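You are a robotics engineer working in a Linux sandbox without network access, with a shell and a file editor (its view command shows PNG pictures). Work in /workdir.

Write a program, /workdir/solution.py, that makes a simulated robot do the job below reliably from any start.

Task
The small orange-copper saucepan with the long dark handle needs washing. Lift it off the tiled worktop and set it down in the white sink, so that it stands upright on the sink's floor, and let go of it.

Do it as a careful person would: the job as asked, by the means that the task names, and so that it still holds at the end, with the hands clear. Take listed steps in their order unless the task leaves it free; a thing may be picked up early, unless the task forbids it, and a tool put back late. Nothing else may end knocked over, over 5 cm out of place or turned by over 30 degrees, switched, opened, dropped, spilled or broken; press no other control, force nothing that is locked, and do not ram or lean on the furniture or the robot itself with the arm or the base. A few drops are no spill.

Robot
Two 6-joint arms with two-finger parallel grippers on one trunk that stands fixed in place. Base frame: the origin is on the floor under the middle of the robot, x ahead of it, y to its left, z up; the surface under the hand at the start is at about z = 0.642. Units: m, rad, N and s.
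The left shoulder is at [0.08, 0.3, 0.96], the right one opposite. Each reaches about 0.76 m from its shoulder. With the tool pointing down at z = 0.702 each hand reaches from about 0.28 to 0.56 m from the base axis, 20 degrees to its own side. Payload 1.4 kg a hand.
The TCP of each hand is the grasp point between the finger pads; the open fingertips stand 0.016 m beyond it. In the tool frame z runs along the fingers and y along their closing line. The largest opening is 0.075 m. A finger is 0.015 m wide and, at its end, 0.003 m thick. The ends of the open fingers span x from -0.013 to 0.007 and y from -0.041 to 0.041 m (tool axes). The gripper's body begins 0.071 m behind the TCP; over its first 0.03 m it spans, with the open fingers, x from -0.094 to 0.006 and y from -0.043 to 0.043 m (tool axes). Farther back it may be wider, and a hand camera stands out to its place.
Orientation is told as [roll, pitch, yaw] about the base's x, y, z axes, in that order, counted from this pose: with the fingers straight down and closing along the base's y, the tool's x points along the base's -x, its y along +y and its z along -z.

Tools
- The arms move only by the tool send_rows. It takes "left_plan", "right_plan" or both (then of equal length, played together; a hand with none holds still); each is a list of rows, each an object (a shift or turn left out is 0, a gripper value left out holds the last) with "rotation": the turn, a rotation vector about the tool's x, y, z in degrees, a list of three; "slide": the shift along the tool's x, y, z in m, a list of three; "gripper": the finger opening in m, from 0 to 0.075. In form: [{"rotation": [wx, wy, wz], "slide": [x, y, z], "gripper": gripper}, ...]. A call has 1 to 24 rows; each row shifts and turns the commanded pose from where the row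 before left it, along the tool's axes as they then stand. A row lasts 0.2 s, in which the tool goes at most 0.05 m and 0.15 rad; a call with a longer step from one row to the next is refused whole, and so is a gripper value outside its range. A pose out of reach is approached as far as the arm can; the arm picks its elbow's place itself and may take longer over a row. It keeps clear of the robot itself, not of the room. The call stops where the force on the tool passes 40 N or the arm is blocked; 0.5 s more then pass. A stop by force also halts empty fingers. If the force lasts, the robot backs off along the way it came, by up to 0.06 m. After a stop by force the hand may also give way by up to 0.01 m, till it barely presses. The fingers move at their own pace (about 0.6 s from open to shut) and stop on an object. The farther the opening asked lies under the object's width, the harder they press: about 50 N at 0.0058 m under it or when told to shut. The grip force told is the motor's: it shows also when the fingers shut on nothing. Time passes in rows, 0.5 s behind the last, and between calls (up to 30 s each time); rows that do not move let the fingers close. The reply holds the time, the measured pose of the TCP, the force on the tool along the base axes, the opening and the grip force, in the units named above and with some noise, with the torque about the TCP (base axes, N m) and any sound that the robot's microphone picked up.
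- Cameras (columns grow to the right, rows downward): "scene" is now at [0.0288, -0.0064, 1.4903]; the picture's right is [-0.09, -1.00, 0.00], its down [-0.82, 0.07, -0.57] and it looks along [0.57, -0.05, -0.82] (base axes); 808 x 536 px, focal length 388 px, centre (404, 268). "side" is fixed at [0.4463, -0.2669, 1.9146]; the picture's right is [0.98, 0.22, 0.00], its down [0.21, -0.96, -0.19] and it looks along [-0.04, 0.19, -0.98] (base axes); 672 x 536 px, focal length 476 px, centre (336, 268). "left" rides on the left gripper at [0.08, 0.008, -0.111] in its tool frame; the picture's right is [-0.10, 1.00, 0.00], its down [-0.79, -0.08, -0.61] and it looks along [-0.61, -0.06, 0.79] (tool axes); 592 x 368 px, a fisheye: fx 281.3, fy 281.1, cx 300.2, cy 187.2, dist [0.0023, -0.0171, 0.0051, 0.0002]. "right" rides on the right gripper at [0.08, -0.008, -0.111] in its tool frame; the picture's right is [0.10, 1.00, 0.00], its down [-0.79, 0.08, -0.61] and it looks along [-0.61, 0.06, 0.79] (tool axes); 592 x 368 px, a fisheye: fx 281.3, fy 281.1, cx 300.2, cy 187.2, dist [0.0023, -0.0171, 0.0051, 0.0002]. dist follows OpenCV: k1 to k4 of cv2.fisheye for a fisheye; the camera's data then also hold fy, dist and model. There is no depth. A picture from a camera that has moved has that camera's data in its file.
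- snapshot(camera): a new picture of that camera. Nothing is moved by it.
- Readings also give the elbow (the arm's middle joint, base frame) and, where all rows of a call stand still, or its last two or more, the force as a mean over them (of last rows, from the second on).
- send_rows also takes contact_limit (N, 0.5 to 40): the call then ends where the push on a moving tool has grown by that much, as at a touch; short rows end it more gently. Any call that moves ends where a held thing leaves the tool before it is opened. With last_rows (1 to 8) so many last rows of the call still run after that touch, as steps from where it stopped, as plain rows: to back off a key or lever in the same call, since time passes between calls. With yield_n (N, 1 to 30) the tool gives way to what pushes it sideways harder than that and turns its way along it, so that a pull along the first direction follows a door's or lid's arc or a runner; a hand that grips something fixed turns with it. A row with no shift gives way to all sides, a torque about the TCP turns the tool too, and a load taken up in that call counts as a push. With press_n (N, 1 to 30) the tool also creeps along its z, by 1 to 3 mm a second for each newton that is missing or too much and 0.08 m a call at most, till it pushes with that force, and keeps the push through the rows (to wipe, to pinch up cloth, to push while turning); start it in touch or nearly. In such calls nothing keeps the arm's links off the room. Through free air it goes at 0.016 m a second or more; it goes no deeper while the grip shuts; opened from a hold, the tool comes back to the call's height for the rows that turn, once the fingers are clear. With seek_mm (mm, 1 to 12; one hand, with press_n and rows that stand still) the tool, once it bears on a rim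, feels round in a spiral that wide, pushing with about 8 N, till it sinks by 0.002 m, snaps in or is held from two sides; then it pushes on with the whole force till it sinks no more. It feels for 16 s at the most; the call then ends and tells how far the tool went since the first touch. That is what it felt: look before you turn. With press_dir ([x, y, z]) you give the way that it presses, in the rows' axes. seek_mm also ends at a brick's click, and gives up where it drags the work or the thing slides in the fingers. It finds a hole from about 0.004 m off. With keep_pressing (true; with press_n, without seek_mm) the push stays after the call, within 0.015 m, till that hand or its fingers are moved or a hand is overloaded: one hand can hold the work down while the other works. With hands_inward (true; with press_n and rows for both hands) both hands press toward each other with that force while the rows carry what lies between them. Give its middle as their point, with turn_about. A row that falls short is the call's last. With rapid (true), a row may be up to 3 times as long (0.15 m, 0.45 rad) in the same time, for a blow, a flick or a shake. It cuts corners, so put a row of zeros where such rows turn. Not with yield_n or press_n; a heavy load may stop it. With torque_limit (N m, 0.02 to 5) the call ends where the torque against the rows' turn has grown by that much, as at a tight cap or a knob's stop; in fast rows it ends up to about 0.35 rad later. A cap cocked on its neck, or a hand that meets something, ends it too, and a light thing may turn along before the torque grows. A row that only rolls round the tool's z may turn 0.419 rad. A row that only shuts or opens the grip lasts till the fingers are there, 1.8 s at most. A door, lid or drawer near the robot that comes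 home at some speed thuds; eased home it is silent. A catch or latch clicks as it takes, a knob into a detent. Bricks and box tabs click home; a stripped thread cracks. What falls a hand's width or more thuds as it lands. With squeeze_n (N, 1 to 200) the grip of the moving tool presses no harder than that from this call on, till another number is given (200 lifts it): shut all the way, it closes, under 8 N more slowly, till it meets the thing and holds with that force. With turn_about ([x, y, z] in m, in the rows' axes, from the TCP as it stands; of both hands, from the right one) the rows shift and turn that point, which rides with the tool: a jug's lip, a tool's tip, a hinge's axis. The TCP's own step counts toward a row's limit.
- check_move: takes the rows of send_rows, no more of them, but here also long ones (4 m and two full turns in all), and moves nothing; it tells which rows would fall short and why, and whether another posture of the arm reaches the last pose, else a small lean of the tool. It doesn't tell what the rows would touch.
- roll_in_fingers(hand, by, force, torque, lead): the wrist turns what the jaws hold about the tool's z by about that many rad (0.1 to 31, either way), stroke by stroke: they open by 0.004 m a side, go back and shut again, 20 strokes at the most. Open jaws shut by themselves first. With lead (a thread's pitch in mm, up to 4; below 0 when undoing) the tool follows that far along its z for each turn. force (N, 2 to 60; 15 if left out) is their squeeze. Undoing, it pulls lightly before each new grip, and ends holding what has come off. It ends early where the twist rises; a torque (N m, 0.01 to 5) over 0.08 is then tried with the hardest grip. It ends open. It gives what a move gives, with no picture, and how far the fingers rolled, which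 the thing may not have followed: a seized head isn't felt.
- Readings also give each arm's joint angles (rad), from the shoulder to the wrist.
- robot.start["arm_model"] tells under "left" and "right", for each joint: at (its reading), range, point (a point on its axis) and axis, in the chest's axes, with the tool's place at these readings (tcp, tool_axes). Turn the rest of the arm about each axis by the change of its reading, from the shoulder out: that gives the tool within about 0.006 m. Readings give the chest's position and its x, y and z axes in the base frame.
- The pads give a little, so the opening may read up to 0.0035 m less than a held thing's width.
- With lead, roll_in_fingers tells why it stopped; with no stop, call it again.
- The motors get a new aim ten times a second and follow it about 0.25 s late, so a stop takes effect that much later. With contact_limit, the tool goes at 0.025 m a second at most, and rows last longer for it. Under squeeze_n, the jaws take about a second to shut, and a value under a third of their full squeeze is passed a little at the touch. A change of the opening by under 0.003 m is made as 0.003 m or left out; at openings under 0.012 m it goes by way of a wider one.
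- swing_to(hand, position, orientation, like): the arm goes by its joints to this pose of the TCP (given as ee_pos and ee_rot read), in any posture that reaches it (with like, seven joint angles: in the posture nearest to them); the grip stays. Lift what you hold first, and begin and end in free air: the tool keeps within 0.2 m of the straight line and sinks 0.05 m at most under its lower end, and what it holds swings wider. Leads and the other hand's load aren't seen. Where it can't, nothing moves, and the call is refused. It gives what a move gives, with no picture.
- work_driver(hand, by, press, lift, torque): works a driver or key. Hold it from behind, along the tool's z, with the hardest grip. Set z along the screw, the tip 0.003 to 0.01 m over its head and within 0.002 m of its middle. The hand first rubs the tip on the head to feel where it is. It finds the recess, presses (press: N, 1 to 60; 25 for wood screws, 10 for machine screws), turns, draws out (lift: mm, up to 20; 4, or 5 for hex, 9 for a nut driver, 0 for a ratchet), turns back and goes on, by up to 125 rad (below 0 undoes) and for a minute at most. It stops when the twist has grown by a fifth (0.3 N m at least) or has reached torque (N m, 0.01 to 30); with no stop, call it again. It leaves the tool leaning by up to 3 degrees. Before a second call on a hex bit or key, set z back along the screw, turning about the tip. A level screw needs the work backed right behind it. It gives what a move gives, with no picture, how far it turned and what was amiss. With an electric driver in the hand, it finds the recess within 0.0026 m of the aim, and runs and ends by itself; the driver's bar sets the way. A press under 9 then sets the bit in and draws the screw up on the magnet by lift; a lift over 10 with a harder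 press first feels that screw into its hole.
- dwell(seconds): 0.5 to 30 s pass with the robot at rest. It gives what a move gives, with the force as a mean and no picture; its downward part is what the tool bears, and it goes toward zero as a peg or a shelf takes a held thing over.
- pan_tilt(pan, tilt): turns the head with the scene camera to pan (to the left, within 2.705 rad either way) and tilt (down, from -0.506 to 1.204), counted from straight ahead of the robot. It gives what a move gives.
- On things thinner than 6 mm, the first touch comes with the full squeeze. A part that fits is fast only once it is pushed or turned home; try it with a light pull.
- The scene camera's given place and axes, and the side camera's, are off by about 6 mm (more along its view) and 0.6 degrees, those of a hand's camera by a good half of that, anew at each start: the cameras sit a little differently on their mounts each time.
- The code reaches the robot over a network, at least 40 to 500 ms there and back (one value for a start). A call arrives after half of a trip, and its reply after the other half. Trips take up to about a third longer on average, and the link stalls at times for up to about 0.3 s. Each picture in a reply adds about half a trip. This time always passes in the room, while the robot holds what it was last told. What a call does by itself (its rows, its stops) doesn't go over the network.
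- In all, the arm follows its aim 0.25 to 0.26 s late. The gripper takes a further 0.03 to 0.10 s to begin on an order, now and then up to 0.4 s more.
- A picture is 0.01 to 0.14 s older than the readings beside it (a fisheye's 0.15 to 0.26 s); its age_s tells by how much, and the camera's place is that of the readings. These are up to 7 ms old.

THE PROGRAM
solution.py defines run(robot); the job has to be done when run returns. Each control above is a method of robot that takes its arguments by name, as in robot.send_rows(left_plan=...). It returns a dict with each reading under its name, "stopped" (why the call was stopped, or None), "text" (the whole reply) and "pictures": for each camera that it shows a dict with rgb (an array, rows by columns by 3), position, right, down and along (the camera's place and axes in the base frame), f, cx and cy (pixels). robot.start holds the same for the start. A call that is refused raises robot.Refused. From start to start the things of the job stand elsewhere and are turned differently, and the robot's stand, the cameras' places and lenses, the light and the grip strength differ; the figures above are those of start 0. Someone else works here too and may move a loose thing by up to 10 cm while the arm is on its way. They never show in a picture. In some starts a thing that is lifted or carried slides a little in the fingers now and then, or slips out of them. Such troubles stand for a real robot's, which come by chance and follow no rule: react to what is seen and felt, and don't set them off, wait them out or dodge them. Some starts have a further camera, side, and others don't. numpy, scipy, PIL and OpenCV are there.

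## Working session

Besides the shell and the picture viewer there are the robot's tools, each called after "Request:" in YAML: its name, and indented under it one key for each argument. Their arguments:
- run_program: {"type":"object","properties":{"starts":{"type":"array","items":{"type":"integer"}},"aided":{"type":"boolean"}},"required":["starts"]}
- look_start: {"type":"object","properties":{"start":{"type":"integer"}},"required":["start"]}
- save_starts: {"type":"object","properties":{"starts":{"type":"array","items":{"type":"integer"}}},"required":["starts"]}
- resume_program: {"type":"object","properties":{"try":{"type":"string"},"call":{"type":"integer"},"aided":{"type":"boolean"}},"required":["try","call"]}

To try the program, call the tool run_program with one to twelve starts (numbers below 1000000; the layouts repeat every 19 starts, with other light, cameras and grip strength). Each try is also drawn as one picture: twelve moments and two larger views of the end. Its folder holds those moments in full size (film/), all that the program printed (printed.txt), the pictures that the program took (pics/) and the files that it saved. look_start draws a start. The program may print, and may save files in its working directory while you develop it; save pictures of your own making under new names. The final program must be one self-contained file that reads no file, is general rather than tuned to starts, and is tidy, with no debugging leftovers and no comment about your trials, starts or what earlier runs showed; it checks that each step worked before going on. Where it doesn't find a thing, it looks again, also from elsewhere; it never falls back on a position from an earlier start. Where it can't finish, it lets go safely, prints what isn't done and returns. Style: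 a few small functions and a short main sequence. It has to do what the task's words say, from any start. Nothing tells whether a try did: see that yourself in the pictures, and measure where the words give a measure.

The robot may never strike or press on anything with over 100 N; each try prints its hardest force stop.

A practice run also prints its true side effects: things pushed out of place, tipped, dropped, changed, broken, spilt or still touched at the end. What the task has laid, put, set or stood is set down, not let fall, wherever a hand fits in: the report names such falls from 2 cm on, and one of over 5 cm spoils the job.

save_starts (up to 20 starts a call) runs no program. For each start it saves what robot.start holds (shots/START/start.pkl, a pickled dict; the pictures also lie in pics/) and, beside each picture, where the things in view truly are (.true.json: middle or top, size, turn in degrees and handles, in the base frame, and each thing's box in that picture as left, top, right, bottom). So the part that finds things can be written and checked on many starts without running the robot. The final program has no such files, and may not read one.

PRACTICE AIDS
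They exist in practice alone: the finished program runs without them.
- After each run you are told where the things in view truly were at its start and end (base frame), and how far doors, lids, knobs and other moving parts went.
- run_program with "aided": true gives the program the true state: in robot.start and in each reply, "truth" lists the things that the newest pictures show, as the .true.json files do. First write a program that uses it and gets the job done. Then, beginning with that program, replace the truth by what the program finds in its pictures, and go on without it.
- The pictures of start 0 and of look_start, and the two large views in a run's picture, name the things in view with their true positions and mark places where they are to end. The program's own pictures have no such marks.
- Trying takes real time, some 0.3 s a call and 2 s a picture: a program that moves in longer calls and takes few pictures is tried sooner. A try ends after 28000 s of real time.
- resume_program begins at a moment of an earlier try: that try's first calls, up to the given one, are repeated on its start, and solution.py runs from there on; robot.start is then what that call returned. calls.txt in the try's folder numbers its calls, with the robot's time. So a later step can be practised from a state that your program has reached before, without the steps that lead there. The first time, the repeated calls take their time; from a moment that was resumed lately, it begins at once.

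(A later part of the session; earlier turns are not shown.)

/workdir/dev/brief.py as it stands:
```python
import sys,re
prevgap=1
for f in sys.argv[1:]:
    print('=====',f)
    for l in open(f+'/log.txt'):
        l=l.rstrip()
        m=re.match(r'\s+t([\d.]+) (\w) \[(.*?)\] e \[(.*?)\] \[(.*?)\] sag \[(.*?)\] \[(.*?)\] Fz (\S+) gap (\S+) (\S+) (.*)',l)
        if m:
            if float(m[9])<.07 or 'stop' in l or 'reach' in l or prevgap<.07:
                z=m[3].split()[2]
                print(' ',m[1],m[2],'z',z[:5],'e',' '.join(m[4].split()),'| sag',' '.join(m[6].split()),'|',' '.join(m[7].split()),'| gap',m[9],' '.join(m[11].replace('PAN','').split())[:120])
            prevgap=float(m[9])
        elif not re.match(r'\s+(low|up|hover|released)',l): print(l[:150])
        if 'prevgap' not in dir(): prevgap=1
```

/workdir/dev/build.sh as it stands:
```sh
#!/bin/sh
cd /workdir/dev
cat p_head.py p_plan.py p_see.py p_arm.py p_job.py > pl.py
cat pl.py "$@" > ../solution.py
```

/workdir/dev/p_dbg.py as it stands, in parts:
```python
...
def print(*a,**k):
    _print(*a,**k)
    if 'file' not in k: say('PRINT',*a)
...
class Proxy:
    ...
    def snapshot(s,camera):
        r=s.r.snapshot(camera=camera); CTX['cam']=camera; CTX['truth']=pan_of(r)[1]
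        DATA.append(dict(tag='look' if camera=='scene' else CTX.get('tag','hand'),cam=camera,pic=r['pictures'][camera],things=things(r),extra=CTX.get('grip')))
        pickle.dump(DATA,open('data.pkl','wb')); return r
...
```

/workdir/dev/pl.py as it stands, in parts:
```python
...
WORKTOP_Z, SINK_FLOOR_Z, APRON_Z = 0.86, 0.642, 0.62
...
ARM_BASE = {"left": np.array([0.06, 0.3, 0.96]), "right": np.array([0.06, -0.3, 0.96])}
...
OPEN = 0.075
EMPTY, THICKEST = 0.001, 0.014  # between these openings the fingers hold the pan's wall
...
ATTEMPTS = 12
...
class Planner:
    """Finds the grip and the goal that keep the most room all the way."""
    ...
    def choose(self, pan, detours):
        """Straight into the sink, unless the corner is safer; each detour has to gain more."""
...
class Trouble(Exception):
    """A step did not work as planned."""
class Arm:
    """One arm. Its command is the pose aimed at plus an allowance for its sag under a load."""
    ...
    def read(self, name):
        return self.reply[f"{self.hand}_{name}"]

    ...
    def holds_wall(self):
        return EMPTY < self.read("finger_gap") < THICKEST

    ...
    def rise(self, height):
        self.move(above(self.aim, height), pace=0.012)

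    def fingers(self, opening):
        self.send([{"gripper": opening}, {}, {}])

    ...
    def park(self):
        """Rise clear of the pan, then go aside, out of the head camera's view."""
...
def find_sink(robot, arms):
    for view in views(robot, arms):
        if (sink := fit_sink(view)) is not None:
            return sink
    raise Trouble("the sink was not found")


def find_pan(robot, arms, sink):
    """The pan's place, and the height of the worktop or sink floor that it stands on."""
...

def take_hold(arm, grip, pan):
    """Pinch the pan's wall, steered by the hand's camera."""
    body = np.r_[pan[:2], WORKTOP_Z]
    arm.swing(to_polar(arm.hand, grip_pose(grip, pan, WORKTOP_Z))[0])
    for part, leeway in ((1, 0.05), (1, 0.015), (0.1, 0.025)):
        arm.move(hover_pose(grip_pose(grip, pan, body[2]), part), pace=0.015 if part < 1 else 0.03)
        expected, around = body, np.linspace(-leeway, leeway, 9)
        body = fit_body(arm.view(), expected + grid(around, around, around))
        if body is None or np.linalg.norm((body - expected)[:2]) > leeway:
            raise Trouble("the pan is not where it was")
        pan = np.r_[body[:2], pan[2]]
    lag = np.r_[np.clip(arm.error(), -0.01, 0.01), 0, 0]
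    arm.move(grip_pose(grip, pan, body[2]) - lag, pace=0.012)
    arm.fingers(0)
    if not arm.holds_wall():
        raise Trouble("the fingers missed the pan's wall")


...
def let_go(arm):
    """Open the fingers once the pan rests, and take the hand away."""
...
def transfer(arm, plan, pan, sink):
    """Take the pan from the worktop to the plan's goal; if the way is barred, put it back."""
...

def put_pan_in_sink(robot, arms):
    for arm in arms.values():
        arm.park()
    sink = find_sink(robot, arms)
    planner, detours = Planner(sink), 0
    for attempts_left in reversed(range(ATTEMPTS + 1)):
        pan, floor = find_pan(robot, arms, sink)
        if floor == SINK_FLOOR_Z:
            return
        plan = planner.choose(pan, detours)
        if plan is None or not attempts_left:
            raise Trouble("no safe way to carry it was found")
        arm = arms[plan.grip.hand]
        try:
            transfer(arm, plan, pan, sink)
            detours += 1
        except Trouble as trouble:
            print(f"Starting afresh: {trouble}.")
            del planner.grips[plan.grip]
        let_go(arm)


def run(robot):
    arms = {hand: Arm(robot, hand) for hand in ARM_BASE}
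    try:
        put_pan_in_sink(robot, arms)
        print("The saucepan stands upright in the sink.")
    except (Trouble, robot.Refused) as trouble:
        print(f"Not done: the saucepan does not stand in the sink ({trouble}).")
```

View /tmp/s.png

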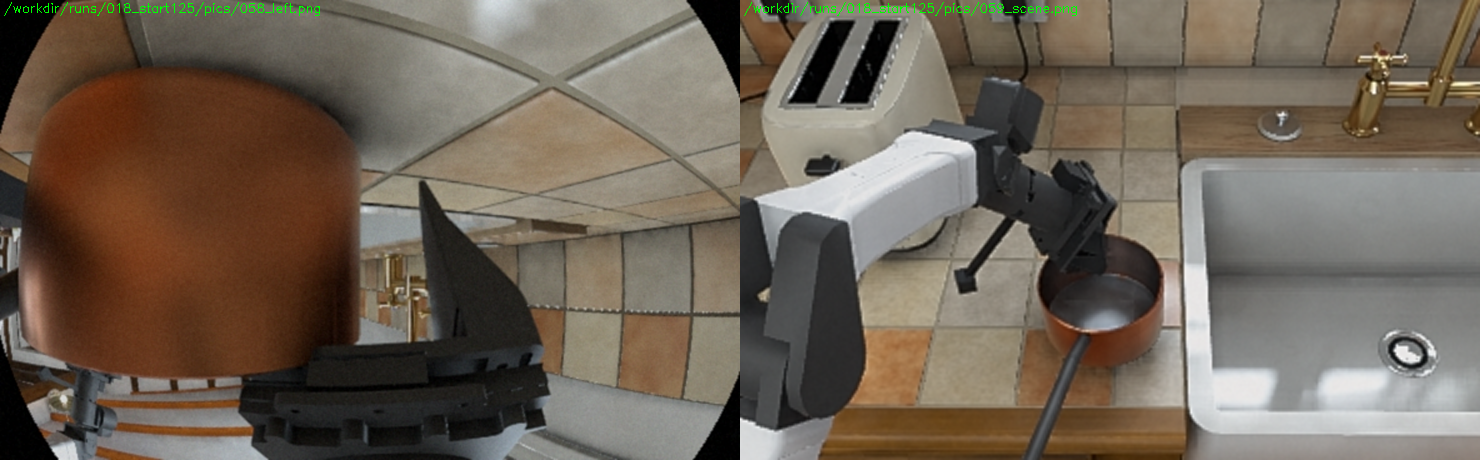

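```bash
cd /workdir/dev; cat > ../solution.py <<'EOF'
import numpy as np
from scipy.spatial.transform import Rotation as R
def show(r):
    t=r.get('truth'); t=t['things'] if isinstance(t,dict) else t
    print(r['time_s'],r['right_ee_pos'],r['right_ee_rot'],'gap',r['right_finger_gap'],r['right_gripper_force'],[(x['centre'],x['yaw'],x['tilt']) for x in t or [] if 'saucepan' in x['name']],r['stopped'])
def run(robot):
    r=robot.start; show(r)
    if r['right_finger_gap']<0.001: return
    ax=R.from_euler('xyz',r['right_ee_rot']).as_matrix()@np.diag([-1,1,-1])
    for k in range(10):
        r=robot.send_rows(right_plan=[{}]); show(r)
        if r['right_finger_gap']<0.001: return
    for d in ([0,.04,0],[0,-.04,0],[0,.04,0],[0,-.04,0]):
        r=robot.send_rows(right_plan=[{'slide':(np.array(d)@ax).tolist()}]*2); show(r)
        if r['right_finger_gap']<0.001: return
    r=robot.send_rows(right_plan=[{'slide':(np.array([0,-.04,0])@ax).tolist()}]*7); show(r)
EOF
```

```text
(no output)
```

Request:
resume_program:
  try: "017_start115"
  call: 92
  aided: true

```text
start 115: the program ran to its end; ended at 194 s after 15 calls; force stops 0; side effects: milk pan was dropped, not set down; small copper saucepan was let fall 14 cm into its place; picture: runs/019_start115/film.png
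truly, at the start (base frame, m): small copper saucepan middle [0.452, 0.223, 0.915], turned 175.0 degrees; kitchen sink inside top [0.568, -0.3, 0.642], turned -90.0 degrees; toaster browning dial middle [0.592, 0.42, 0.898], turned to 100.0 degrees (shut 0.0, open 250.0); odds and ends drawer middle [0.523, 0.389, 0.68], slid to 0.0 (shut 0.0, open 0.328); toaster lever middle [0.701, 0.45, 0.986], slid to -0.0 (shut 0.0, open 0.076); toaster middle [0.732, 0.45, 0.955], turned -90.0 degrees; kettle switch middle [0.623, 0.763, 0.898], turned to 0.0 degrees (shut 0.0, open 14.0)
truly, at the end (base frame, m): small copper saucepan middle [0.554, -0.187, 0.69], turned 12.0 degrees; kitchen sink inside top [0.568, -0.3, 0.642], turned -90.0 degrees; second tap spout middle [0.767, -0.3, 1.142], turned to 0.0 degrees (shut 0.0, open 60.0)
truly, parts that move: toaster browning dial turns from 0 (shut) to 250 (open) degrees: 100 at the start, 100 to 100 on the way, 100 at the end; odds and ends drawer slides from 0 (shut) to 328 (open) mm: 0 at the start, 0 to 0 on the way, 0 at the end; toaster lever slides from 0 (shut) to 76 (open) mm: -0 at the start, -0 to -0 on the way, -0 at the end; kettle switch turns from 0 (shut) to 14 (open) degrees: 0 at the start, 0 to 0 on the way, 0 at the end; second tap spout turns from 0 (shut) to 60 (open) degrees: 0 at the start, 0 to 0 on the way, 0 at the end
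177.1 [0.3703, 0.1636, 0.9533] [0.011, -0.752, 0.868] gap 0.0078 54.3 [([0.487, 0.068, 0.961], -37.0, 3)] None
178.1 [0.3703, 0.1636, 0.9534] [0.011, -0.752, 0.868] gap 0.0078 54.1 [([0.487, 0.068, 0.961], -37.0, 3)] None
179.1 [0.3703, 0.1636, 0.9535] [0.011, -0.752, 0.868] gap 0.0078 53.7 [([0.487, 0.068, 0.961], -37.0, 3)] None
179.9 [0.3703, 0.1636, 0.9535] [0.011, -0.752, 0.868] gap 0.0078 54.3 [([0.487, 0.068, 0.961], -37.0, 3)] None
180.8 [0.3703, 0.1636, 0.9536] [0.011, -0.752, 0.868] gap 0.0078 53.4 [([0.487, 0.068, 0.961], -37.0, 3)] None
181.7 [0.3703, 0.1636, 0.9536] [0.011, -0.752, 0.868] gap 0.0078 53.6 [([0.487, 0.068, 0.961], -37.0, 3)] None
182.6 [0.3703, 0.1636, 0.9537] [0.011, -0.752, 0.868] gap 0.0078 54.6 [([0.487, 0.068, 0.961], -37.0, 3)] None
183.5 [0.3702, 0.1636, 0.9538] [0.011, -0.752, 0.868] gap 0.0078 53.8 [([0.487, 0.068, 0.961], -37.0, 3)] None
184.4 [0.3702, 0.1636, 0.9538] [0.011, -0.752, 0.868] gap 0.0078 53.8 [([0.487, 0.068, 0.961], -37.0, 3)] None
185.3 [0.3702, 0.1635, 0.9541] [0.011, -0.752, 0.868] gap 0.0078 53.8 [([0.487, 0.068, 0.962], -37.0, 3)] None
186.2 [0.3702, 0.1635, 0.9541] [0.011, -0.752, 0.868] gap 0.0078 54.2 [([0.487, 0.068, 0.962], -37.0, 3)] None
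187.5 [0.381, 0.2456, 0.994] [-0.04, -0.853, 0.894] gap 0.0109 50.4 [([0.485, 0.167, 0.9], -32.0, 27)] None
188.7 [0.3737, 0.1625, 0.9643] [0.0, -0.789, 0.869] gap 0.0034 53.4 [([0.503, 0.091, 0.917], -24.0, 10)] None
189.8 [0.3825, 0.2364, 0.9846] [-0.037, -0.815, 0.894] gap 0.0044 54.2 [([0.506, 0.163, 0.908], -26.0, 17)] None
190.9 [0.381, 0.1658, 0.977] [-0.021, -0.841, 0.885] gap 0.0039 53.7 [([0.508, 0.098, 0.91], -24.0, 13)] None
193.6 [0.3945, -0.1102, 0.9862] [-0.094, -0.946, 0.923] gap 0.0 41.7 [([0.556, -0.212, 0.707], 16.0, 33)] stopped in row 7 (right hand): the held thing left the tool; the commanded pose is now the measured one
```

Request:
resume_program:
  try: "017_start115"
  call: 93
  aided: true

```text
start 115: the program ran to its end; ended at 181 s after 0 calls; force stops 0; side effects: milk pan was dropped, not set down; small copper saucepan was let fall 21 cm into its place; picture: runs/020_start115/film.png
truly, at the start (base frame, m): small copper saucepan middle [0.452, 0.223, 0.915], turned 175.0 degrees; kitchen sink inside top [0.568, -0.3, 0.642], turned -90.0 degrees; toaster browning dial middle [0.592, 0.42, 0.898], turned to 100.0 degrees (shut 0.0, open 250.0); odds and ends drawer middle [0.523, 0.389, 0.68], slid to 0.0 (shut 0.0, open 0.328); toaster lever middle [0.701, 0.45, 0.986], slid to -0.0 (shut 0.0, open 0.076); toaster middle [0.732, 0.45, 0.955], turned -90.0 degrees; kettle switch middle [0.623, 0.763, 0.898], turned to 0.0 degrees (shut 0.0, open 14.0)
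truly, at the end (base frame, m): small copper saucepan middle [0.604, -0.123, 0.693], turned -27.0 degrees; kitchen sink inside top [0.568, -0.3, 0.642], turned -90.0 degrees; plug middle [0.842, -0.132, 0.885], turned -90.0 degrees; second hot tap middle [0.845, -0.21, 0.976], turned to 0.0 degrees (shut 0.0, open 85.0); second tap spout middle [0.767, -0.3, 1.142], turned to 0.0 degrees (shut 0.0, open 60.0); toaster browning dial middle [0.592, 0.42, 0.898], turned to 100.0 degrees (shut 0.0, open 250.0)
truly, parts that move: toaster browning dial turns from 0 (shut) to 250 (open) degrees: 100 at the start, 100 to 100 on the way, 100 at the end; odds and ends drawer slides from 0 (shut) to 328 (open) mm: 0 at the start, 0 to 0 on the way, 0 at the end; toaster lever slides from 0 (shut) to 76 (open) mm: -0 at the start, -0 to -0 on the way, -0 at the end; kettle switch turns from 0 (shut) to 14 (open) degrees: 0 at the start, 0 to 0 on the way, 0 at the end; toaster cancel button slides from 0 (shut) to 2 (open) mm: -0 at the start, -0 to -0 on the way, -0 at the end; second hot tap turns from 0 (shut) to 85 (open) degrees: 0 at the start, 0 to 0 on the way, 0 at the end; second tap spout turns from 0 (shut) to 60 (open) degrees: 0 at the start, 0 to 0 on the way, 0 at the end
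180.5 [0.5588, 0.0233, 1.0169] [-0.071, -0.949, 0.393] gap 0.0 42.0 [([0.611, -0.121, 0.685], -32.0, 24)] stopped in row 7 (right hand): the held thing left the tool; the commanded pose is now the measured one
```

```bash
cd /workdir/dev; cat > ../solution.py <<'EOF'
import numpy as np
from scipy.spatial.transform import Rotation as R
def show(r):
    t=r.get('truth'); t=t['things'] if isinstance(t,dict) else t
    print(r['time_s'],r['right_ee_pos'],r['right_ee_rot'],'gap',r['right_finger_gap'],r['right_gripper_force'],[(x['centre'],x['yaw'],x['tilt']) for x in t or [] if 'saucepan' in x['name']],r['stopped'])
def run(robot):
    r=robot.start; show(r)
    ax=R.from_euler('xyz',r['right_ee_rot']).as_matrix()@np.diag([-1,1,-1])
    for step in (0.008,0.02,0.04):
      print('step',step)
      for d in (1,1,-1,-1,1,1,-1,-1):
        r=robot.send_rows(right_plan=[{'slide':(np.array([0,d*step,0])@ax).tolist()}]*round(.04/step)); show(r)
        if r['right_finger_gap']<0.001: return
EOF
```

```text
(no output)
```

Request:
resume_program:
  try: "017_start115"
  call: 92
  aided: true

```text
start 115: the program ran to its end; ended at 207 s after 24 calls; force stops 0; side effects: milk pan is still touched; picture: runs/021_start115/film.png
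truly, at the start (base frame, m): small copper saucepan middle [0.452, 0.223, 0.915], turned 175.0 degrees; kitchen sink inside top [0.568, -0.3, 0.642], turned -90.0 degrees; toaster browning dial middle [0.592, 0.42, 0.898], turned to 100.0 degrees (shut 0.0, open 250.0); odds and ends drawer middle [0.523, 0.389, 0.68], slid to 0.0 (shut 0.0, open 0.328); toaster lever middle [0.701, 0.45, 0.986], slid to -0.0 (shut 0.0, open 0.076); toaster middle [0.732, 0.45, 0.955], turned -90.0 degrees; kettle switch middle [0.623, 0.763, 0.898], turned to 0.0 degrees (shut 0.0, open 14.0)
truly, at the end (base frame, m): small copper saucepan middle [0.487, 0.061, 0.959], turned -37.0 degrees; kitchen sink inside top [0.568, -0.3, 0.642], turned -90.0 degrees; toaster browning dial middle [0.592, 0.42, 0.898], turned to 100.0 degrees (shut 0.0, open 250.0); odds and ends drawer middle [0.523, 0.389, 0.68], slid to 0.0 (shut 0.0, open 0.328); toaster cancel button middle [0.595, 0.48, 0.898], slid to -0.0 (shut 0.0, open 0.002); toaster lever middle [0.701, 0.45, 0.986], slid to -0.0 (shut 0.0, open 0.076)
truly, parts that move: toaster browning dial turns from 0 (shut) to 250 (open) degrees: 100 at the start, 100 to 100 on the way, 100 at the end; odds and ends drawer slides from 0 (shut) to 328 (open) mm: 0 at the start, 0 to 0 on the way, 0 at the end; toaster lever slides from 0 (shut) to 76 (open) mm: -0 at the start, -0 to -0 on the way, -0 at the end; kettle switch turns from 0 (shut) to 14 (open) degrees: 0 at the start, 0 to 0 on the way, 0 at the end; toaster cancel button slides from 0 (shut) to 2 (open) mm: -0 at the start, -0 to -0 on the way, -0 at the end
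0078 53.8 [([0.492, 0.145, 0.981], -37.0, 3)] None
182.2 [0.3712, 0.1984, 0.955] [-0.009, -0.752, 0.871] gap 0.0078 54.5 [([0.485, 0.103, 0.964], -37.0, 4)] None
183.9 [0.3688, 0.1572, 0.9522] [0.0, -0.751, 0.864] gap 0.0078 54.1 [([0.483, 0.062, 0.961], -37.0, 3)] None
185.6 [0.3707, 0.1967, 0.9674] [0.002, -0.776, 0.88] gap 0.0078 54.0 [([0.488, 0.101, 0.976], -37.0, 3)] None
187.4 [0.3741, 0.2397, 0.9712] [-0.003, -0.778, 0.885] gap 0.0078 54.2 [([0.491, 0.144, 0.98], -37.0, 3)] None
189.0 [0.3708, 0.1991, 0.9533] [-0.01, -0.752, 0.873] gap 0.0078 53.8 [([0.485, 0.104, 0.962], -37.0, 4)] None
190.7 [0.369, 0.1579, 0.9521] [0.0, -0.752, 0.864] gap 0.0078 54.1 [([0.483, 0.063, 0.961], -37.0, 3)] None
step 0.02
191.9 [0.3712, 0.1977, 0.9693] [-0.002, -0.782, 0.883] gap 0.0078 53.9 [([0.487, 0.103, 0.979], -37.0, 3)] None
193.0 [0.3732, 0.2414, 0.9735] [-0.001, -0.786, 0.887] gap 0.0078 53.1 [([0.489, 0.147, 0.982], -36.0, 3)] None
194.1 [0.3706, 0.2004, 0.9532] [-0.004, -0.749, 0.869] gap 0.0078 54.6 [([0.485, 0.104, 0.961], -37.0, 4)] None
195.2 [0.3705, 0.1587, 0.9529] [0.0, -0.753, 0.862] gap 0.0078 54.1 [([0.485, 0.062, 0.962], -38.0, 3)] None
196.3 [0.3724, 0.1986, 0.9707] [0.0, -0.787, 0.881] gap 0.0078 54.2 [([0.489, 0.104, 0.98], -37.0, 3)] None
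197.4 [0.3741, 0.2404, 0.969] [-0.004, -0.782, 0.887] gap 0.0078 53.7 [([0.49, 0.146, 0.977], -36.0, 3)] None
198.4 [0.3715, 0.1985, 0.9522] [-0.003, -0.749, 0.869] gap 0.0078 54.1 [([0.486, 0.102, 0.96], -37.0, 4)] None
199.5 [0.3709, 0.1583, 0.9533] [0.0, -0.751, 0.862] gap 0.0078 54.3 [([0.485, 0.062, 0.962], -38.0, 3)] None
step 0.04
200.4 [0.3723, 0.2004, 0.9735] [0.002, -0.796, 0.879] gap 0.0078 53.3 [([0.488, 0.106, 0.982], -37.0, 3)] None
201.4 [0.3747, 0.242, 0.9706] [-0.005, -0.785, 0.885] gap 0.0078 53.6 [([0.491, 0.147, 0.979], -37.0, 3)] None
202.3 [0.3725, 0.1981, 0.9515] [-0.003, -0.743, 0.869] gap 0.0077 53.9 [([0.488, 0.102, 0.956], -37.0, 3)] None
203.2 [0.3727, 0.1576, 0.955] [0.004, -0.754, 0.859] gap 0.0076 54.2 [([0.488, 0.062, 0.96], -37.0, 3)] None
204.1 [0.3725, 0.198, 0.9718] [0.002, -0.794, 0.878] gap 0.0076 54.4 [([0.489, 0.104, 0.978], -36.0, 5)] None
205.0 [0.3747, 0.2406, 0.972] [-0.003, -0.786, 0.886] gap 0.0076 54.4 [([0.491, 0.146, 0.977], -36.0, 4)] None
205.9 [0.3705, 0.1996, 0.9478] [-0.005, -0.738, 0.871] gap 0.0076 54.3 [([0.485, 0.105, 0.953], -37.0, 3)] None
206.8 [0.3706, 0.158, 0.9542] [0.005, -0.752, 0.861] gap 0.0076 54.2 [([0.487, 0.061, 0.959], -37.0, 3)] None
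```

```bash
cd /workdir/dev; cat > ../solution.py <<'EOF'
import numpy as np
from scipy.spatial.transform import Rotation as R
def show(r,tag=''):
    t=r.get('truth'); t=t['things'] if isinstance(t,dict) else t
    print(tag,r['time_s'],np.round(r['right_ee_pos'],3),'gap',r['right_finger_gap'],[(x['centre'],x['tilt']) for x in t or [] if 'saucepan' in x['name']],(r['stopped'] or '')[:20])
def run(robot):
    r=robot.start; show(r)
    ax=R.from_euler('xyz',r['right_ee_rot']).as_matrix()@np.diag([-1,1,-1])
    y,z=np.array([0,1,0]),np.array([0,0,1])
    ramp=[.005,.01,.016,.022,.028,.034,.04,.04,.034,.028,.022,.016,.01,.005]
    for tag,d,steps in [('slow',-y,[.015]*20),('slow',y,[.015]*20),('up',z,[.01]*4),('down',-z,[.01]*4),('.025',-y,[.025]*12),('.025',y,[.025]*12),('ramp',-y,ramp),('ramp',y,ramp),('fast',y,[.04]*2),('fast',-y,[.04]*2),('fast',-y,[.04]*8)]:
        r=robot.send_rows(right_plan=[{'slide':(d*s@ax).tolist()} for s in steps]); show(r,tag)
        if r['right_finger_gap']<0.001: return
EOF
```

```text
(no output)
```

Request:
resume_program:
  try: "017_start115"
  call: 92
  aided: true

```text
start 115: the program ran to its end; ended at 180 s after 1 calls; force stops 0; side effects: small copper saucepan was let fall 4 cm into its place; picture: runs/022_start115/film.png
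truly, at the start (base frame, m): small copper saucepan middle [0.452, 0.223, 0.915], turned 175.0 degrees; kitchen sink inside top [0.568, -0.3, 0.642], turned -90.0 degrees; toaster browning dial middle [0.592, 0.42, 0.898], turned to 100.0 degrees (shut 0.0, open 250.0); odds and ends drawer middle [0.523, 0.389, 0.68], slid to 0.0 (shut 0.0, open 0.328); toaster lever middle [0.701, 0.45, 0.986], slid to -0.0 (shut 0.0, open 0.076); toaster middle [0.732, 0.45, 0.955], turned -90.0 degrees; kettle switch middle [0.623, 0.763, 0.898], turned to 0.0 degrees (shut 0.0, open 14.0)
truly, at the end (base frame, m): small copper saucepan middle [0.484, 0.019, 0.917], turned -32.0 degrees; kitchen sink inside top [0.568, -0.3, 0.642], turned -90.0 degrees; toaster browning dial middle [0.592, 0.42, 0.898], turned to 100.0 degrees (shut 0.0, open 250.0)
truly, parts that move: toaster browning dial turns from 0 (shut) to 250 (open) degrees: 100 at the start, 100 to 100 on the way, 100 at the end; odds and ends drawer slides from 0 (shut) to 328 (open) mm: 0 at the start, 0 to 0 on the way, 0 at the end; toaster lever slides from 0 (shut) to 76 (open) mm: -0 at the start, -0 to -0 on the way, -0 at the end; kettle switch turns from 0 (shut) to 14 (open) degrees: 0 at the start, 0 to 0 on the way, 0 at the end; toaster cancel button slides from 0 (shut) to 2 (open) mm: -0 at the start, -0 to -0 on the way, -0 at the end
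 177.1 [0.37  0.164 0.954] gap 0.0078 [([0.487, 0.068, 0.961], 3)] 
slow 180.1 [0.391 0.058 0.996] gap 0.0 [([0.484, 0.019, 0.917], 0)] stopped in row 8 (ri
```

```bash
cd /workdir/dev; cat > ../solution.py <<'EOF'
import numpy as np
from scipy.spatial.transform import Rotation as R
def show(r,tag=''):
    t=r.get('truth'); t=t['things'] if isinstance(t,dict) else t
    print(tag,r['time_s'],np.round(r['left_ee_pos'],3),r['left_contact_force'],'gap',r['left_finger_gap'],r['left_gripper_force'],[(x['centre'],x['yaw'],x['tilt']) for x in t or [] if 'saucepan' in x['name']],(r['stopped'] or '')[:20])
def run(robot):
    r=robot.start; show(r)
    ax=R.from_euler('xyz',r['left_ee_rot']).as_matrix()@np.diag([-1,1,-1])
    show(robot.send_rows(left_plan=[{}]*3),'wait')
    for k in range(5):
        r=robot.send_rows(left_plan=[{'slide':(np.array([0,0,.005])@ax).tolist()},{}]); show(r,'up')
        robot.snapshot(camera='left')
EOF
```

```text
(no output)
```

Request:
resume_program:
  try: "017_start125"
  call: 45
  aided: true

```text
start 125: the program ran to its end; ended at 96 s after 11 calls; force stops 0; side effects: milk pan is still touched; picture: runs/023_start125/film.png
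truly, at the start (base frame, m): small copper saucepan middle [0.447, 0.133, 0.915], turned -177.0 degrees; kitchen sink inside top [0.568, -0.4, 0.642], turned -90.0 degrees; toaster browning dial middle [0.592, 0.32, 0.898], turned to 100.0 degrees (shut 0.0, open 250.0); odds and ends drawer middle [0.523, 0.289, 0.68], slid to 0.0 (shut 0.0, open 0.328); toaster lever middle [0.701, 0.35, 0.986], slid to -0.0 (shut 0.0, open 0.076); toaster middle [0.732, 0.35, 0.955], turned -90.0 degrees; kettle switch middle [0.623, 0.663, 0.898], turned to 0.0 degrees (shut 0.0, open 14.0)
truly, at the end (base frame, m): small copper saucepan middle [0.411, 0.072, 0.92], turned 167.0 degrees; kitchen sink inside top [0.568, -0.4, 0.642], turned -90.0 degrees; toaster browning dial middle [0.592, 0.32, 0.898], turned to 100.0 degrees (shut 0.0, open 250.0); toaster cancel button middle [0.595, 0.38, 0.898], slid to -0.0 (shut 0.0, open 0.002); odds and ends drawer middle [0.523, 0.289, 0.68], slid to 0.0 (shut 0.0, open 0.328); toaster lever middle [0.701, 0.35, 0.986], slid to -0.0 (shut 0.0, open 0.076); toaster middle [0.732, 0.35, 0.955], turned -90.0 degrees; plug middle [0.842, -0.191, 0.885], turned -90.0 degrees; toaster cord middle [0.916, 0.226, 0.879]; toaster plug middle [0.996, 0.2, 0.985], turned -90.0 degrees
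truly, parts that move: toaster browning dial turns from 0 (shut) to 250 (open) degrees: 100 at the start, 100 to 100 on the way, 100 at the end; odds and ends drawer slides from 0 (shut) to 328 (open) mm: 0 at the start, 0 to 0 on the way, 0 at the end; toaster lever slides from 0 (shut) to 76 (open) mm: -0 at the start, -0 to -0 on the way, -0 at the end; kettle switch turns from 0 (shut) to 14 (open) degrees: 0 at the start, 0 to 0 on the way, 0 at the end; toaster cancel button slides from 0 (shut) to 2 (open) mm: -0 at the start, -0 to -0 on the way, -0 at the end
 89.2 [0.572 0.062 0.898] [0.2, 0.6, 0.0] gap 0.0357 51.3 [([0.413, 0.071, 0.915], 168.0, 0)] 
wait 90.3 [0.572 0.062 0.898] [-0.1, 0.0, 1.6] gap 0.0357 50.9 [([0.413, 0.071, 0.915], 168.0, 0)] 
up 91.3 [0.571 0.062 0.899] [-3.4, 0.1, -0.9] gap 0.0357 51.4 [([0.413, 0.071, 0.915], 168.0, 0)] 
up 92.4 [0.57  0.062 0.901] [-6.2, 1.3, -2.3] gap 0.0357 51.4 [([0.412, 0.071, 0.916], 168.0, 1)] 
up 93.5 [0.57  0.062 0.904] [-4.6, 1.2, -1.6] gap 0.0354 50.9 [([0.412, 0.071, 0.917], 167.0, 3)] 
up 94.6 [0.569 0.062 0.907] [-3.4, -0.1, -2.2] gap 0.0354 51.6 [([0.411, 0.072, 0.919], 167.0, 4)] 
up 95.6 [0.568 0.063 0.91 ] [-10.1, 1.6, -4.6] gap 0.035 51.2 [([0.411, 0.072, 0.92], 167.0, 5)]
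```

```bash
cd /workdir/dev; cat > ../solution.py <<'EOF'
import numpy as np
from scipy.spatial.transform import Rotation as R
def show(r,tag=''):
    t=r.get('truth'); t=t['things'] if isinstance(t,dict) else t
    print(tag,r['time_s'],np.round(r['left_ee_pos'],3),r['left_contact_force'],'gap',r['left_finger_gap'],r['left_gripper_force'],[(x['centre'],x['yaw'],x['tilt']) for x in t or [] if 'saucepan' in x['name']],(r['stopped'] or '')[:20])
def run(robot):
    r=robot.start; show(r)
    ax=R.from_euler('xyz',r['left_ee_rot']).as_matrix()@np.diag([-1,1,-1])
    for k in range(4):
        robot.send_rows(left_plan=[{'gripper':.075},{},{}])
        show(robot.send_rows(left_plan=[{'slide':(np.array([0,0,.007])@ax).tolist()}]),'up')
        r=robot.send_rows(left_plan=[{'gripper':0},{},{}]); show(r,'shut')
        robot.snapshot(camera='left')
        if r['left_finger_gap']<.014: break
EOF
```

```text
(no output)
```

Request:
resume_program:
  try: "017_start125"
  call: 45
  aided: true

```text
start 125: the program ran to its end; ended at 101 s after 12 calls; force stops 0; side effects: milk pan is still touched; picture: runs/024_start125/film.png
truly, at the start (base frame, m): small copper saucepan middle [0.447, 0.133, 0.915], turned -177.0 degrees; kitchen sink inside top [0.568, -0.4, 0.642], turned -90.0 degrees; toaster browning dial middle [0.592, 0.32, 0.898], turned to 100.0 degrees (shut 0.0, open 250.0); odds and ends drawer middle [0.523, 0.289, 0.68], slid to 0.0 (shut 0.0, open 0.328); toaster lever middle [0.701, 0.35, 0.986], slid to -0.0 (shut 0.0, open 0.076); toaster middle [0.732, 0.35, 0.955], turned -90.0 degrees; kettle switch middle [0.623, 0.663, 0.898], turned to 0.0 degrees (shut 0.0, open 14.0)
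truly, at the end (base frame, m): small copper saucepan middle [0.418, 0.076, 0.923], turned 166.0 degrees; kitchen sink inside top [0.568, -0.4, 0.642], turned -90.0 degrees; toaster browning dial middle [0.592, 0.32, 0.898], turned to 100.0 degrees (shut 0.0, open 250.0); odds and ends drawer middle [0.523, 0.289, 0.68], slid to 0.0 (shut 0.0, open 0.328); toaster cancel button middle [0.595, 0.38, 0.898], slid to -0.0 (shut 0.0, open 0.002); toaster lever middle [0.701, 0.35, 0.986], slid to -0.0 (shut 0.0, open 0.076); toaster middle [0.732, 0.35, 0.955], turned -90.0 degrees; plug middle [0.842, -0.191, 0.885], turned -90.0 degrees; toaster cord middle [0.916, 0.226, 0.879]
truly, parts that move: toaster browning dial turns from 0 (shut) to 250 (open) degrees: 100 at the start, 100 to 100 on the way, 100 at the end; odds and ends drawer slides from 0 (shut) to 328 (open) mm: 0 at the start, 0 to 0 on the way, 0 at the end; toaster lever slides from 0 (shut) to 76 (open) mm: -0 at the start, -0 to -0 on the way, -0 at the end; kettle switch turns from 0 (shut) to 14 (open) degrees: 0 at the start, 0 to 0 on the way, 0 at the end; toaster cancel button slides from 0 (shut) to 2 (open) mm: -0 at the start, -0 to -0 on the way, -0 at the end
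 89.2 [0.572 0.062 0.898] [0.2, 0.6, 0.0] gap 0.0357 51.3 [([0.413, 0.071, 0.915], 168.0, 0)] 
up 91.5 [0.562 0.066 0.893] [-5.0, 1.9, -0.8] gap 0.0748 0.1 [([0.413, 0.071, 0.915], 168.0, 0)] 
shut 93.1 [0.565 0.066 0.897] [0.9, -0.2, 1.5] gap 0.035 51.8 [([0.413, 0.071, 0.915], 167.0, 0)] 
up 95.3 [0.562 0.066 0.896] [-3.5, -0.2, -2.1] gap 0.0751 0.1 [([0.414, 0.071, 0.915], 167.0, 0)] 
shut 96.9 [0.563 0.066 0.897] [-4.0, 1.9, -0.3] gap 0.0354 51.7 [([0.414, 0.071, 0.915], 167.0, 0)] 
up 99.2 [0.564 0.066 0.907] [-6.5, 2.8, -2.4] gap 0.0751 0.0 [([0.414, 0.072, 0.915], 167.0, 0)] 
shut 100.7 [0.564 0.065 0.907] [-3.3, 0.4, -1.0] gap 0.0088 50.9 [([0.418, 0.076, 0.923], 166.0, 4)]
```

```bash
cd /workdir/dev; python3 - <<'EOF'
files=['p_head.py','p_plan.py','p_see.py','p_arm.py','p_job.py']
def rep(old,new):
    hits=[f for f in files if old in open(f).read()]
    assert len(hits)==1,(old,hits)
    s=open(hits[0]).read(); assert s.count(old)==1
    open(hits[0],'w').write(s.replace(old,new))
rep('''    arm.fingers(0)
    if not arm.holds_wall():
        raise Trouble("the fingers missed the pan's wall")
''','''    pinch(arm)
''')
rep('''def take_hold(arm, grip, pan):
    """Pinch the pan's wall, steered by the hand's camera."""
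''','''def pinch(arm):
    """Shut the fingers on the pan's wall; if the rim jams them at their roots, grip higher."""
    arm.fingers(0)
    if arm.read("finger_gap") > THICKEST:
        arm.fingers(OPEN)
        arm.rise(0.02)
        arm.fingers(0)
    if not arm.holds_wall():
        raise Trouble("the fingers missed the pan's wall")


def take_hold(arm, grip, pan):
    """Bring the fingers astride the pan's wall, steered by the hand's camera, and pinch it."""
''')
s=open('p_job.py').read()
i=s.index('def put_pan_in_sink')
open('p_job.py','w').write(s[:i]+'''def put_pan_in_sink(robot, arms):
    for arm in arms.values():
        arm.park()
    sink = find_sink(robot, arms)
    planner, detours, placed_on = Planner(sink), 0, WORKTOP_Z
    for attempts_left in reversed(range(ATTEMPTS + 1)):
        pan, floor = find_pan(robot, arms, sink)
        if floor == placed_on == SINK_FLOOR_Z:
            return
        if floor == SINK_FLOOR_Z:
            raise Trouble("it slipped in, and stands upright there")
        plan = planner.choose(pan, detours)
        if plan is None or not attempts_left:
            raise Trouble("no safe way to carry it was found")
        arm = arms[plan.grip.hand]
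        try:
            transfer(arm, plan, pan, sink)
            detours, placed_on = detours + 1, plan.floor
        except Trouble as trouble:
            print(f"Starting afresh: {trouble}.")
            del planner.grips[plan.grip]
        let_go(arm)


def run(robot):
    arms = {hand: Arm(robot, hand) for hand in ARM_BASE}
    try:
        put_pan_in_sink(robot, arms)
        print("The saucepan stands upright in the sink.")
    except (Trouble, robot.Refused) as trouble:
        print(f"Not done: the saucepan was not set down in the sink ({trouble}).")
''')
EOF
./build.sh p_dbg.py; awk 'length>100 {print FNR": "length}' pl.py; python3 -c "import pl"
```

```text
(no output)
```

Request:
run_program:
  starts: [125]
  aided: true

```text
start 125: the program ran to its end; ended at 159 s after 85 calls; force stops 0; side effects: none; picture: runs/025_start125/film.png
truly, at the start (base frame, m): small copper saucepan middle [0.447, 0.133, 0.915], turned -177.0 degrees; kitchen sink inside top [0.568, -0.4, 0.642], turned -90.0 degrees; toaster browning dial middle [0.592, 0.32, 0.898], turned to 100.0 degrees (shut 0.0, open 250.0); odds and ends drawer middle [0.523, 0.289, 0.68], slid to 0.0 (shut 0.0, open 0.328); toaster lever middle [0.701, 0.35, 0.986], slid to -0.0 (shut 0.0, open 0.076); toaster middle [0.732, 0.35, 0.955], turned -90.0 degrees; kettle switch middle [0.623, 0.663, 0.898], turned to 0.0 degrees (shut 0.0, open 14.0)
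truly, at the end (base frame, m): small copper saucepan middle [0.564, -0.345, 0.697], turned -109.0 degrees; kitchen sink inside top [0.568, -0.4, 0.642], turned -90.0 degrees
truly, parts that move: toaster browning dial turns from 0 (shut) to 250 (open) degrees: 100 at the start, 100 to 100 on the way, 100 at the end; odds and ends drawer slides from 0 (shut) to 328 (open) mm: 0 at the start, 0 to 0 on the way, 0 at the end; toaster lever slides from 0 (shut) to 76 (open) mm: -0 at the start, -0 to -0 on the way, -0 at the end; kettle switch turns from 0 (shut) to 14 (open) degrees: 0 at the start, 0 to 0 on the way, 0 at the end; second tap spout turns from 0 (shut) to 60 (open) degrees: 0 at the start, 0 to 0 on the way, 0 at the end; second hot tap turns from 0 (shut) to 85 (open) degrees: 0 at the start, 0 to 0 on the way, 0 at the end; toaster cancel button slides from 0 (shut) to 2 (open) mm: -0 at the start, -0 to -0 on the way, -0 at the end; second cold tap turns from 0 (shut) to 85 (open) degrees: 0 at the start, 0 to 0 on the way, 0 at the end
The saucepan stands upright in the sink.
```

```bash
cd /workdir; python3 dev/brief.py runs/025_start125 | cut -c1-170 | grep -v "fit scene"; grep -n "gap 0.0[23]" runs/025_start125/log.txt | cut -c1-200
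```

```text
===== runs/025_start125
PLAN [ 0.54   0.14  -3.089] (np.float64(0.024), 'left', -1, array([ 25., 120.]), array([-0.08,  0.44]), -181, 0.86) sink [ 0.575 -0.4   -0.01 ]
    fit left  [0.543 0.134 0.866] [ 0. -4.] 0.73 around [0.54 0.14 0.86] PAN [0.532 0.137] -177 tilt 0 pitch 0 low 0.860
    fit left  [0.544 0.129 0.863] [-1. -7.] 0.77 around [0.543 0.134 0.866] PAN [0.532 0.137] -177 tilt 0 pitch 0 low 0.860
    fit left  [0.538 0.127 0.863] [-1. -5.] 0.72 around [0.544 0.129 0.863] PAN [0.532 0.137] -177 tilt 0 pitch 0 low 0.860
  47.8 l z 0.897 e 2 1 3 | sag -2 -1 -3 | 1 0 0 | gap 0.0054 [0.538 0.137] 179 tilt 0 pitch 0 low 0.860
  48.9 l z 0.921 e -2 -1 -16 | sag 2 1 16 | -1 -1 0 | gap 0.0054 [0.532 0.14 ] 179 tilt 2 pitch 2 low 0.860
  50.0 l z 0.945 e -11 3 -23 | sag 12 -2 39 | -4 -5 2 | gap 0.0054 [0.522 0.148] 179 tilt 6 pitch 5 low 0.871
  51.0 l z 0.945 e -5 1 1 | sag 14 -3 38 | -4 -5 3 | gap 0.0054 [0.526 0.147] 179 tilt 2 pitch 1 low 0.901
    fit left UP sunk 3 [0.543 0.136 0.903] [ 2. -5.] 0.63 around [0.527 0.141 0.89 ] PAN [0.526 0.147] 179 tilt 2 pitch 1 low 0.901
  53.8 l z 0.91 e 1 1 15 | sag 13 -5 25 | -4 -4 2 | gap 0.0054 [0.499 0.05 ] 174 tilt 1 pitch -1 low 0.882
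  55.4 l z 0.9 e -2 1 3 | sag 2 -1 -3 | 0 0 0 | gap 0.0054 [0.497 0.052] 175 tilt 1 pitch 1 low 0.860
  56.2 l z 0.9 e -2 1 2 | sag 2 -1 -2 | 0 0 0 | gap 0.0054 [0.497 0.052] 175 tilt 1 pitch 1 low 0.860
  56.9 l z 0.892 e 1 0 9 | sag -1 0 -9 | 0 0 0 | gap 0.0054 [0.5 0.051] 175 tilt 0 pitch 0 low 0.860
  57.7 l z 0.892 e 1 0 9 | sag -1 0 -9 | 0 0 0 | gap 0.0054 [0.5 0.051] 175 tilt 0 pitch 0 low 0.860
  59.3 l z 0.892 e 2 -2 5 | sag -2 2 -5 | 0 1 0 | gap 0.0751 [0.5 0.051] 175 tilt 0 pitch 0 low 0.860
PLAN [0.505 0.051 3.037] (np.float64(0.034), 'left', 1, array([ 45., 120.]), array([-0.08,  0.44]), -81, 0.86) sink [ 0.575 -0.4   -0.01 ]
    fit left  [0.511 0.049 0.857] [ 2. -6.] 0.83 around [0.505 0.051 0.86 ] PAN [0.5   0.051] 175 tilt 0 pitch 0 low 0.860
    fit left  [0.512 0.047 0.855] [ 1. -5.] 0.83 around [0.511 0.049 0.857] PAN [0.5   0.051] 175 tilt 0 pitch 0 low 0.860
    fit left  [0.503 0.041 0.853] [4. 0.] 0.76 around [0.512 0.047 0.855] PAN [0.5   0.051] 175 tilt 0 pitch 0 low 0.860
  88.3 l z 0.892 e 6 0 9 | sag -6 0 -9 | 1 1 -2 | gap 0.0092 [0.504 0.059] 173 tilt 4 pitch 2 low 0.861
  89.5 l z 0.919 e 6 -1 -17 | sag -6 1 17 | 1 -1 -2 | gap 0.0088 [0.502 0.067] 172 tilt 4 pitch 3 low 0.860
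  91.0 l z 0.947 e -3 12 -25 | sag -3 -10 42 | 1 -5 0 | gap 0.0078 [0.492 0.087] 177 tilt 7 pitch 5 low 0.881
  91.9 l z 0.947 e 2 7 2 | sag -7 -15 40 | 2 -6 0 | gap 0.0078 [0.495 0.084] 177 tilt 6 pitch 2 low 0.906
    fit left UP sunk -13 [0.497 0.078 0.913] [-7.  0.] 0.75 around [0.498 0.07  0.884] PAN [0.495 0.084] 177 tilt 6 pitch 2 low 0.906
  97.2 l z 0.911 e -6 8 10 | sag 19 -10 24 | 4 -3 -7 | gap 0.0075 [0.487 0.052] -80 tilt 9 pitch -9 low 0.861
  98.6 l z 0.901 e -7 4 6 | sag 7 -4 -6 | 1 -1 -2 | gap 0.0071 [0.491 0.052] -77 tilt 4 pitch -4 low 0.861
  99.4 l z 0.901 e -7 4 6 | sag 7 -4 -6 | 1 -1 -2 | gap 0.0071 [0.491 0.052] -77 tilt 4 pitch -4 low 0.861
  100.2 l z 0.901 e -7 4 6 | sag 7 -4 -6 | 1 -1 -2 | gap 0.0071 [0.491 0.052] -77 tilt 4 pitch -4 low 0.861
  101.8 l z 0.901 e -1 0 5 | sag 1 0 -5 | 0 0 0 | gap 0.0751 [0.491 0.057] -76 tilt 0 pitch 0 low 0.860
PLAN [ 0.496  0.057 -1.335] (np.float64(0.04), 'right', 1, array([45., 90.]), array([0.04, 0.12]), -111, 0.642) sink [ 0.575 -0.4   -0.01 ]
    fit right  [0.512 0.058 0.844] [-2.  0.] 0.79 around [0.496 0.057 0.86 ] PAN [0.491 0.057] -76 tilt 0 pitch 0 low 0.860
    fit right  [0.513 0.055 0.846] [-2.  1.] 0.82 around [0.512 0.058 0.844] PAN [0.491 0.057] -76 tilt 0 pitch 0 low 0.860
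    fit right  [0.512 0.053 0.851] [0. 4.] 0.78 around [0.513 0.055 0.846] PAN [0.491 0.057] -76 tilt 0 pitch 0 low 0.860
  132.1 r z 0.891 e -1 -4 7 | sag 1 4 -7 | 0 0 -1 | gap 0.0075 [0.492 0.058] -77 tilt 0 pitch 0 low 0.860
  133.1 r z 0.917 e 6 0 -18 | sag -6 0 18 | 0 -1 -1 | gap 0.0075 [0.487 0.057] -77 tilt 0 pitch 0 low 0.860
  134.4 r z 0.944 e -16 -3 -32 | sag 10 3 49 | 0 -7 0 | gap 0.0075 [0.451 0.049] -76 tilt 5 pitch 0 low 0.869
  135.6 r z 0.944 e -9 2 -1 | sag 15 -1 51 | 1 -8 -1 | gap 0.0075 [0.457 0.053] -76 tilt 2 pitch -2 low 0.897
    fit right UP sunk -5 [0.474 0.054 0.899] [ 0. -3.] 0.80 around [0.479 0.049 0.878] PAN [0.457 0.053] -76 tilt 2 pitch -2 low 0.897
  140.6 r z 0.691 e -17 -6 17 | sag 28 -2 35 | 1 -7 -1 | gap 0.0078 [ 0.58 -0.272] -112 tilt 5 pitch -4 low 0.657
  142.4 r z 0.68 e -10 0 0 | sag 10 0 0 | 0 -2 0 | gap 0.0071 [ 0.59 -0.265] -110 tilt 0 pitch 0 low 0.641
  143.2 r z 0.68 e -10 0 0 | sag 10 0 0 | 0 -2 0 | gap 0.0071 [ 0.59 -0.265] -110 tilt 0 pitch 0 low 0.641
  144.0 r z 0.672 e -8 0 8 | sag 8 0 -8 | 0 -2 0 | gap 0.0071 [ 0.592 -0.264] -109 tilt 0 pitch 0 low 0.641
  144.8 r z 0.672 e -8 0 8 | sag 8 0 -8 | 0 -2 0 | gap 0.0071 [ 0.592 -0.264] -109 tilt 0 pitch 0 low 0.641
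  146.3 r z 0.672 e 1 1 8 | sag -1 -1 -8 | 1 0 0 | gap 0.0751 [ 0.592 -0.264] -109 tilt 0 pitch 0 low 0.641
PRINT The saucepan stands upright in the sink.
```

```bash
cd /workdir/dev; cat > p_pinch.py <<'EOF'


def run(robot):
    arm = Arm(robot, "left")
    send = arm.send
    def logged(rows):
        ok = send(rows); print(arm.read("ee_pos"), arm.read("finger_gap")); return ok
    arm.send = logged
    pinch(arm)
    print("holds", arm.holds_wall())
EOF
./build.sh p_pinch.py
```

```text
(no output)
```

Request:
resume_program:
  try: "017_start125"
  call: 44

```text
start 125: the program ran to its end; ended at 93 s after 4 calls; force stops 0; side effects: milk pan is still touched; picture: runs/026_start125/film.png
truly, at the start (base frame, m): small copper saucepan middle [0.447, 0.133, 0.915], turned -177.0 degrees; kitchen sink inside top [0.568, -0.4, 0.642], turned -90.0 degrees; toaster browning dial middle [0.592, 0.32, 0.898], turned to 100.0 degrees (shut 0.0, open 250.0); odds and ends drawer middle [0.523, 0.289, 0.68], slid to 0.0 (shut 0.0, open 0.328); toaster lever middle [0.701, 0.35, 0.986], slid to -0.0 (shut 0.0, open 0.076); toaster middle [0.732, 0.35, 0.955], turned -90.0 degrees; kettle switch middle [0.623, 0.663, 0.898], turned to 0.0 degrees (shut 0.0, open 14.0)
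truly, at the end (base frame, m): small copper saucepan middle [0.418, 0.076, 0.924], turned 167.0 degrees; kitchen sink inside top [0.568, -0.4, 0.642], turned -90.0 degrees; toaster browning dial middle [0.592, 0.32, 0.898], turned to 100.0 degrees (shut 0.0, open 250.0); odds and ends drawer middle [0.523, 0.289, 0.68], slid to 0.0 (shut 0.0, open 0.328); toaster lever middle [0.701, 0.35, 0.986], slid to -0.0 (shut 0.0, open 0.076); toaster middle [0.732, 0.35, 0.955], turned -90.0 degrees; toaster cord middle [0.916, 0.226, 0.879]; plug middle [0.842, -0.191, 0.885], turned -90.0 degrees
truly, parts that move: toaster browning dial turns from 0 (shut) to 250 (open) degrees: 100 at the start, 100 to 100 on the way, 100 at the end; odds and ends drawer slides from 0 (shut) to 328 (open) mm: 0 at the start, 0 to 0 on the way, 0 at the end; toaster lever slides from 0 (shut) to 76 (open) mm: -0 at the start, -0 to -0 on the way, -0 at the end; kettle switch turns from 0 (shut) to 14 (open) degrees: 0 at the start, 0 to 0 on the way, 0 at the end; second tap spout turns from 0 (shut) to 60 (open) degrees: 0 at the start, 0 to 0 on the way, 0 at the end; second hot tap turns from 0 (shut) to 85 (open) degrees: 0 at the start, 0 to 0 on the way, 0 at the end
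[0.5715, 0.0625, 0.8982] 0.0357
[0.5683, 0.0636, 0.8961] 0.0748
[0.5622, 0.0662, 0.9032] 0.0748
[0.5646, 0.0659, 0.907] 0.0092
holds True
```

Request:
resume_program:
  try: "017_start125"
  call: 76

```text
start 125: the program ran to its end; ended at 159 s after 4 calls; force stops 0; side effects: milk pan is still touched; picture: runs/027_start125/film.png
truly, at the start (base frame, m): small copper saucepan middle [0.447, 0.133, 0.915], turned -177.0 degrees; kitchen sink inside top [0.568, -0.4, 0.642], turned -90.0 degrees; toaster browning dial middle [0.592, 0.32, 0.898], turned to 100.0 degrees (shut 0.0, open 250.0); odds and ends drawer middle [0.523, 0.289, 0.68], slid to 0.0 (shut 0.0, open 0.328); toaster lever middle [0.701, 0.35, 0.986], slid to -0.0 (shut 0.0, open 0.076); toaster middle [0.732, 0.35, 0.955], turned -90.0 degrees; kettle switch middle [0.623, 0.663, 0.898], turned to 0.0 degrees (shut 0.0, open 14.0)
truly, at the end (base frame, m): small copper saucepan middle [0.414, 0.08, 0.924], turned 164.0 degrees; kitchen sink inside top [0.568, -0.4, 0.642], turned -90.0 degrees; toaster browning dial middle [0.592, 0.32, 0.898], turned to 100.0 degrees (shut 0.0, open 250.0); odds and ends drawer middle [0.523, 0.289, 0.68], slid to 0.0 (shut 0.0, open 0.328); toaster cancel button middle [0.595, 0.38, 0.898], slid to -0.0 (shut 0.0, open 0.002); toaster lever middle [0.701, 0.35, 0.986], slid to -0.0 (shut 0.0, open 0.076); toaster middle [0.732, 0.35, 0.955], turned -90.0 degrees; toaster cord middle [0.916, 0.226, 0.879]; plug middle [0.842, -0.191, 0.885], turned -90.0 degrees
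truly, parts that move: toaster browning dial turns from 0 (shut) to 250 (open) degrees: 100 at the start, 100 to 100 on the way, 100 at the end; odds and ends drawer slides from 0 (shut) to 328 (open) mm: 0 at the start, 0 to 0 on the way, 0 at the end; toaster lever slides from 0 (shut) to 76 (open) mm: -0 at the start, -0 to -0 on the way, -0 at the end; kettle switch turns from 0 (shut) to 14 (open) degrees: 0 at the start, 0 to 0 on the way, 0 at the end; toaster cancel button slides from 0 (shut) to 2 (open) mm: -0 at the start, -0 to -0 on the way, -0 at the end
[0.5539, 0.0857, 0.8904] 0.034
[0.5521, 0.0851, 0.8894] 0.0751
[0.5478, 0.0848, 0.8994] 0.0751
[0.5498, 0.0867, 0.9003] 0.0058
holds True
```

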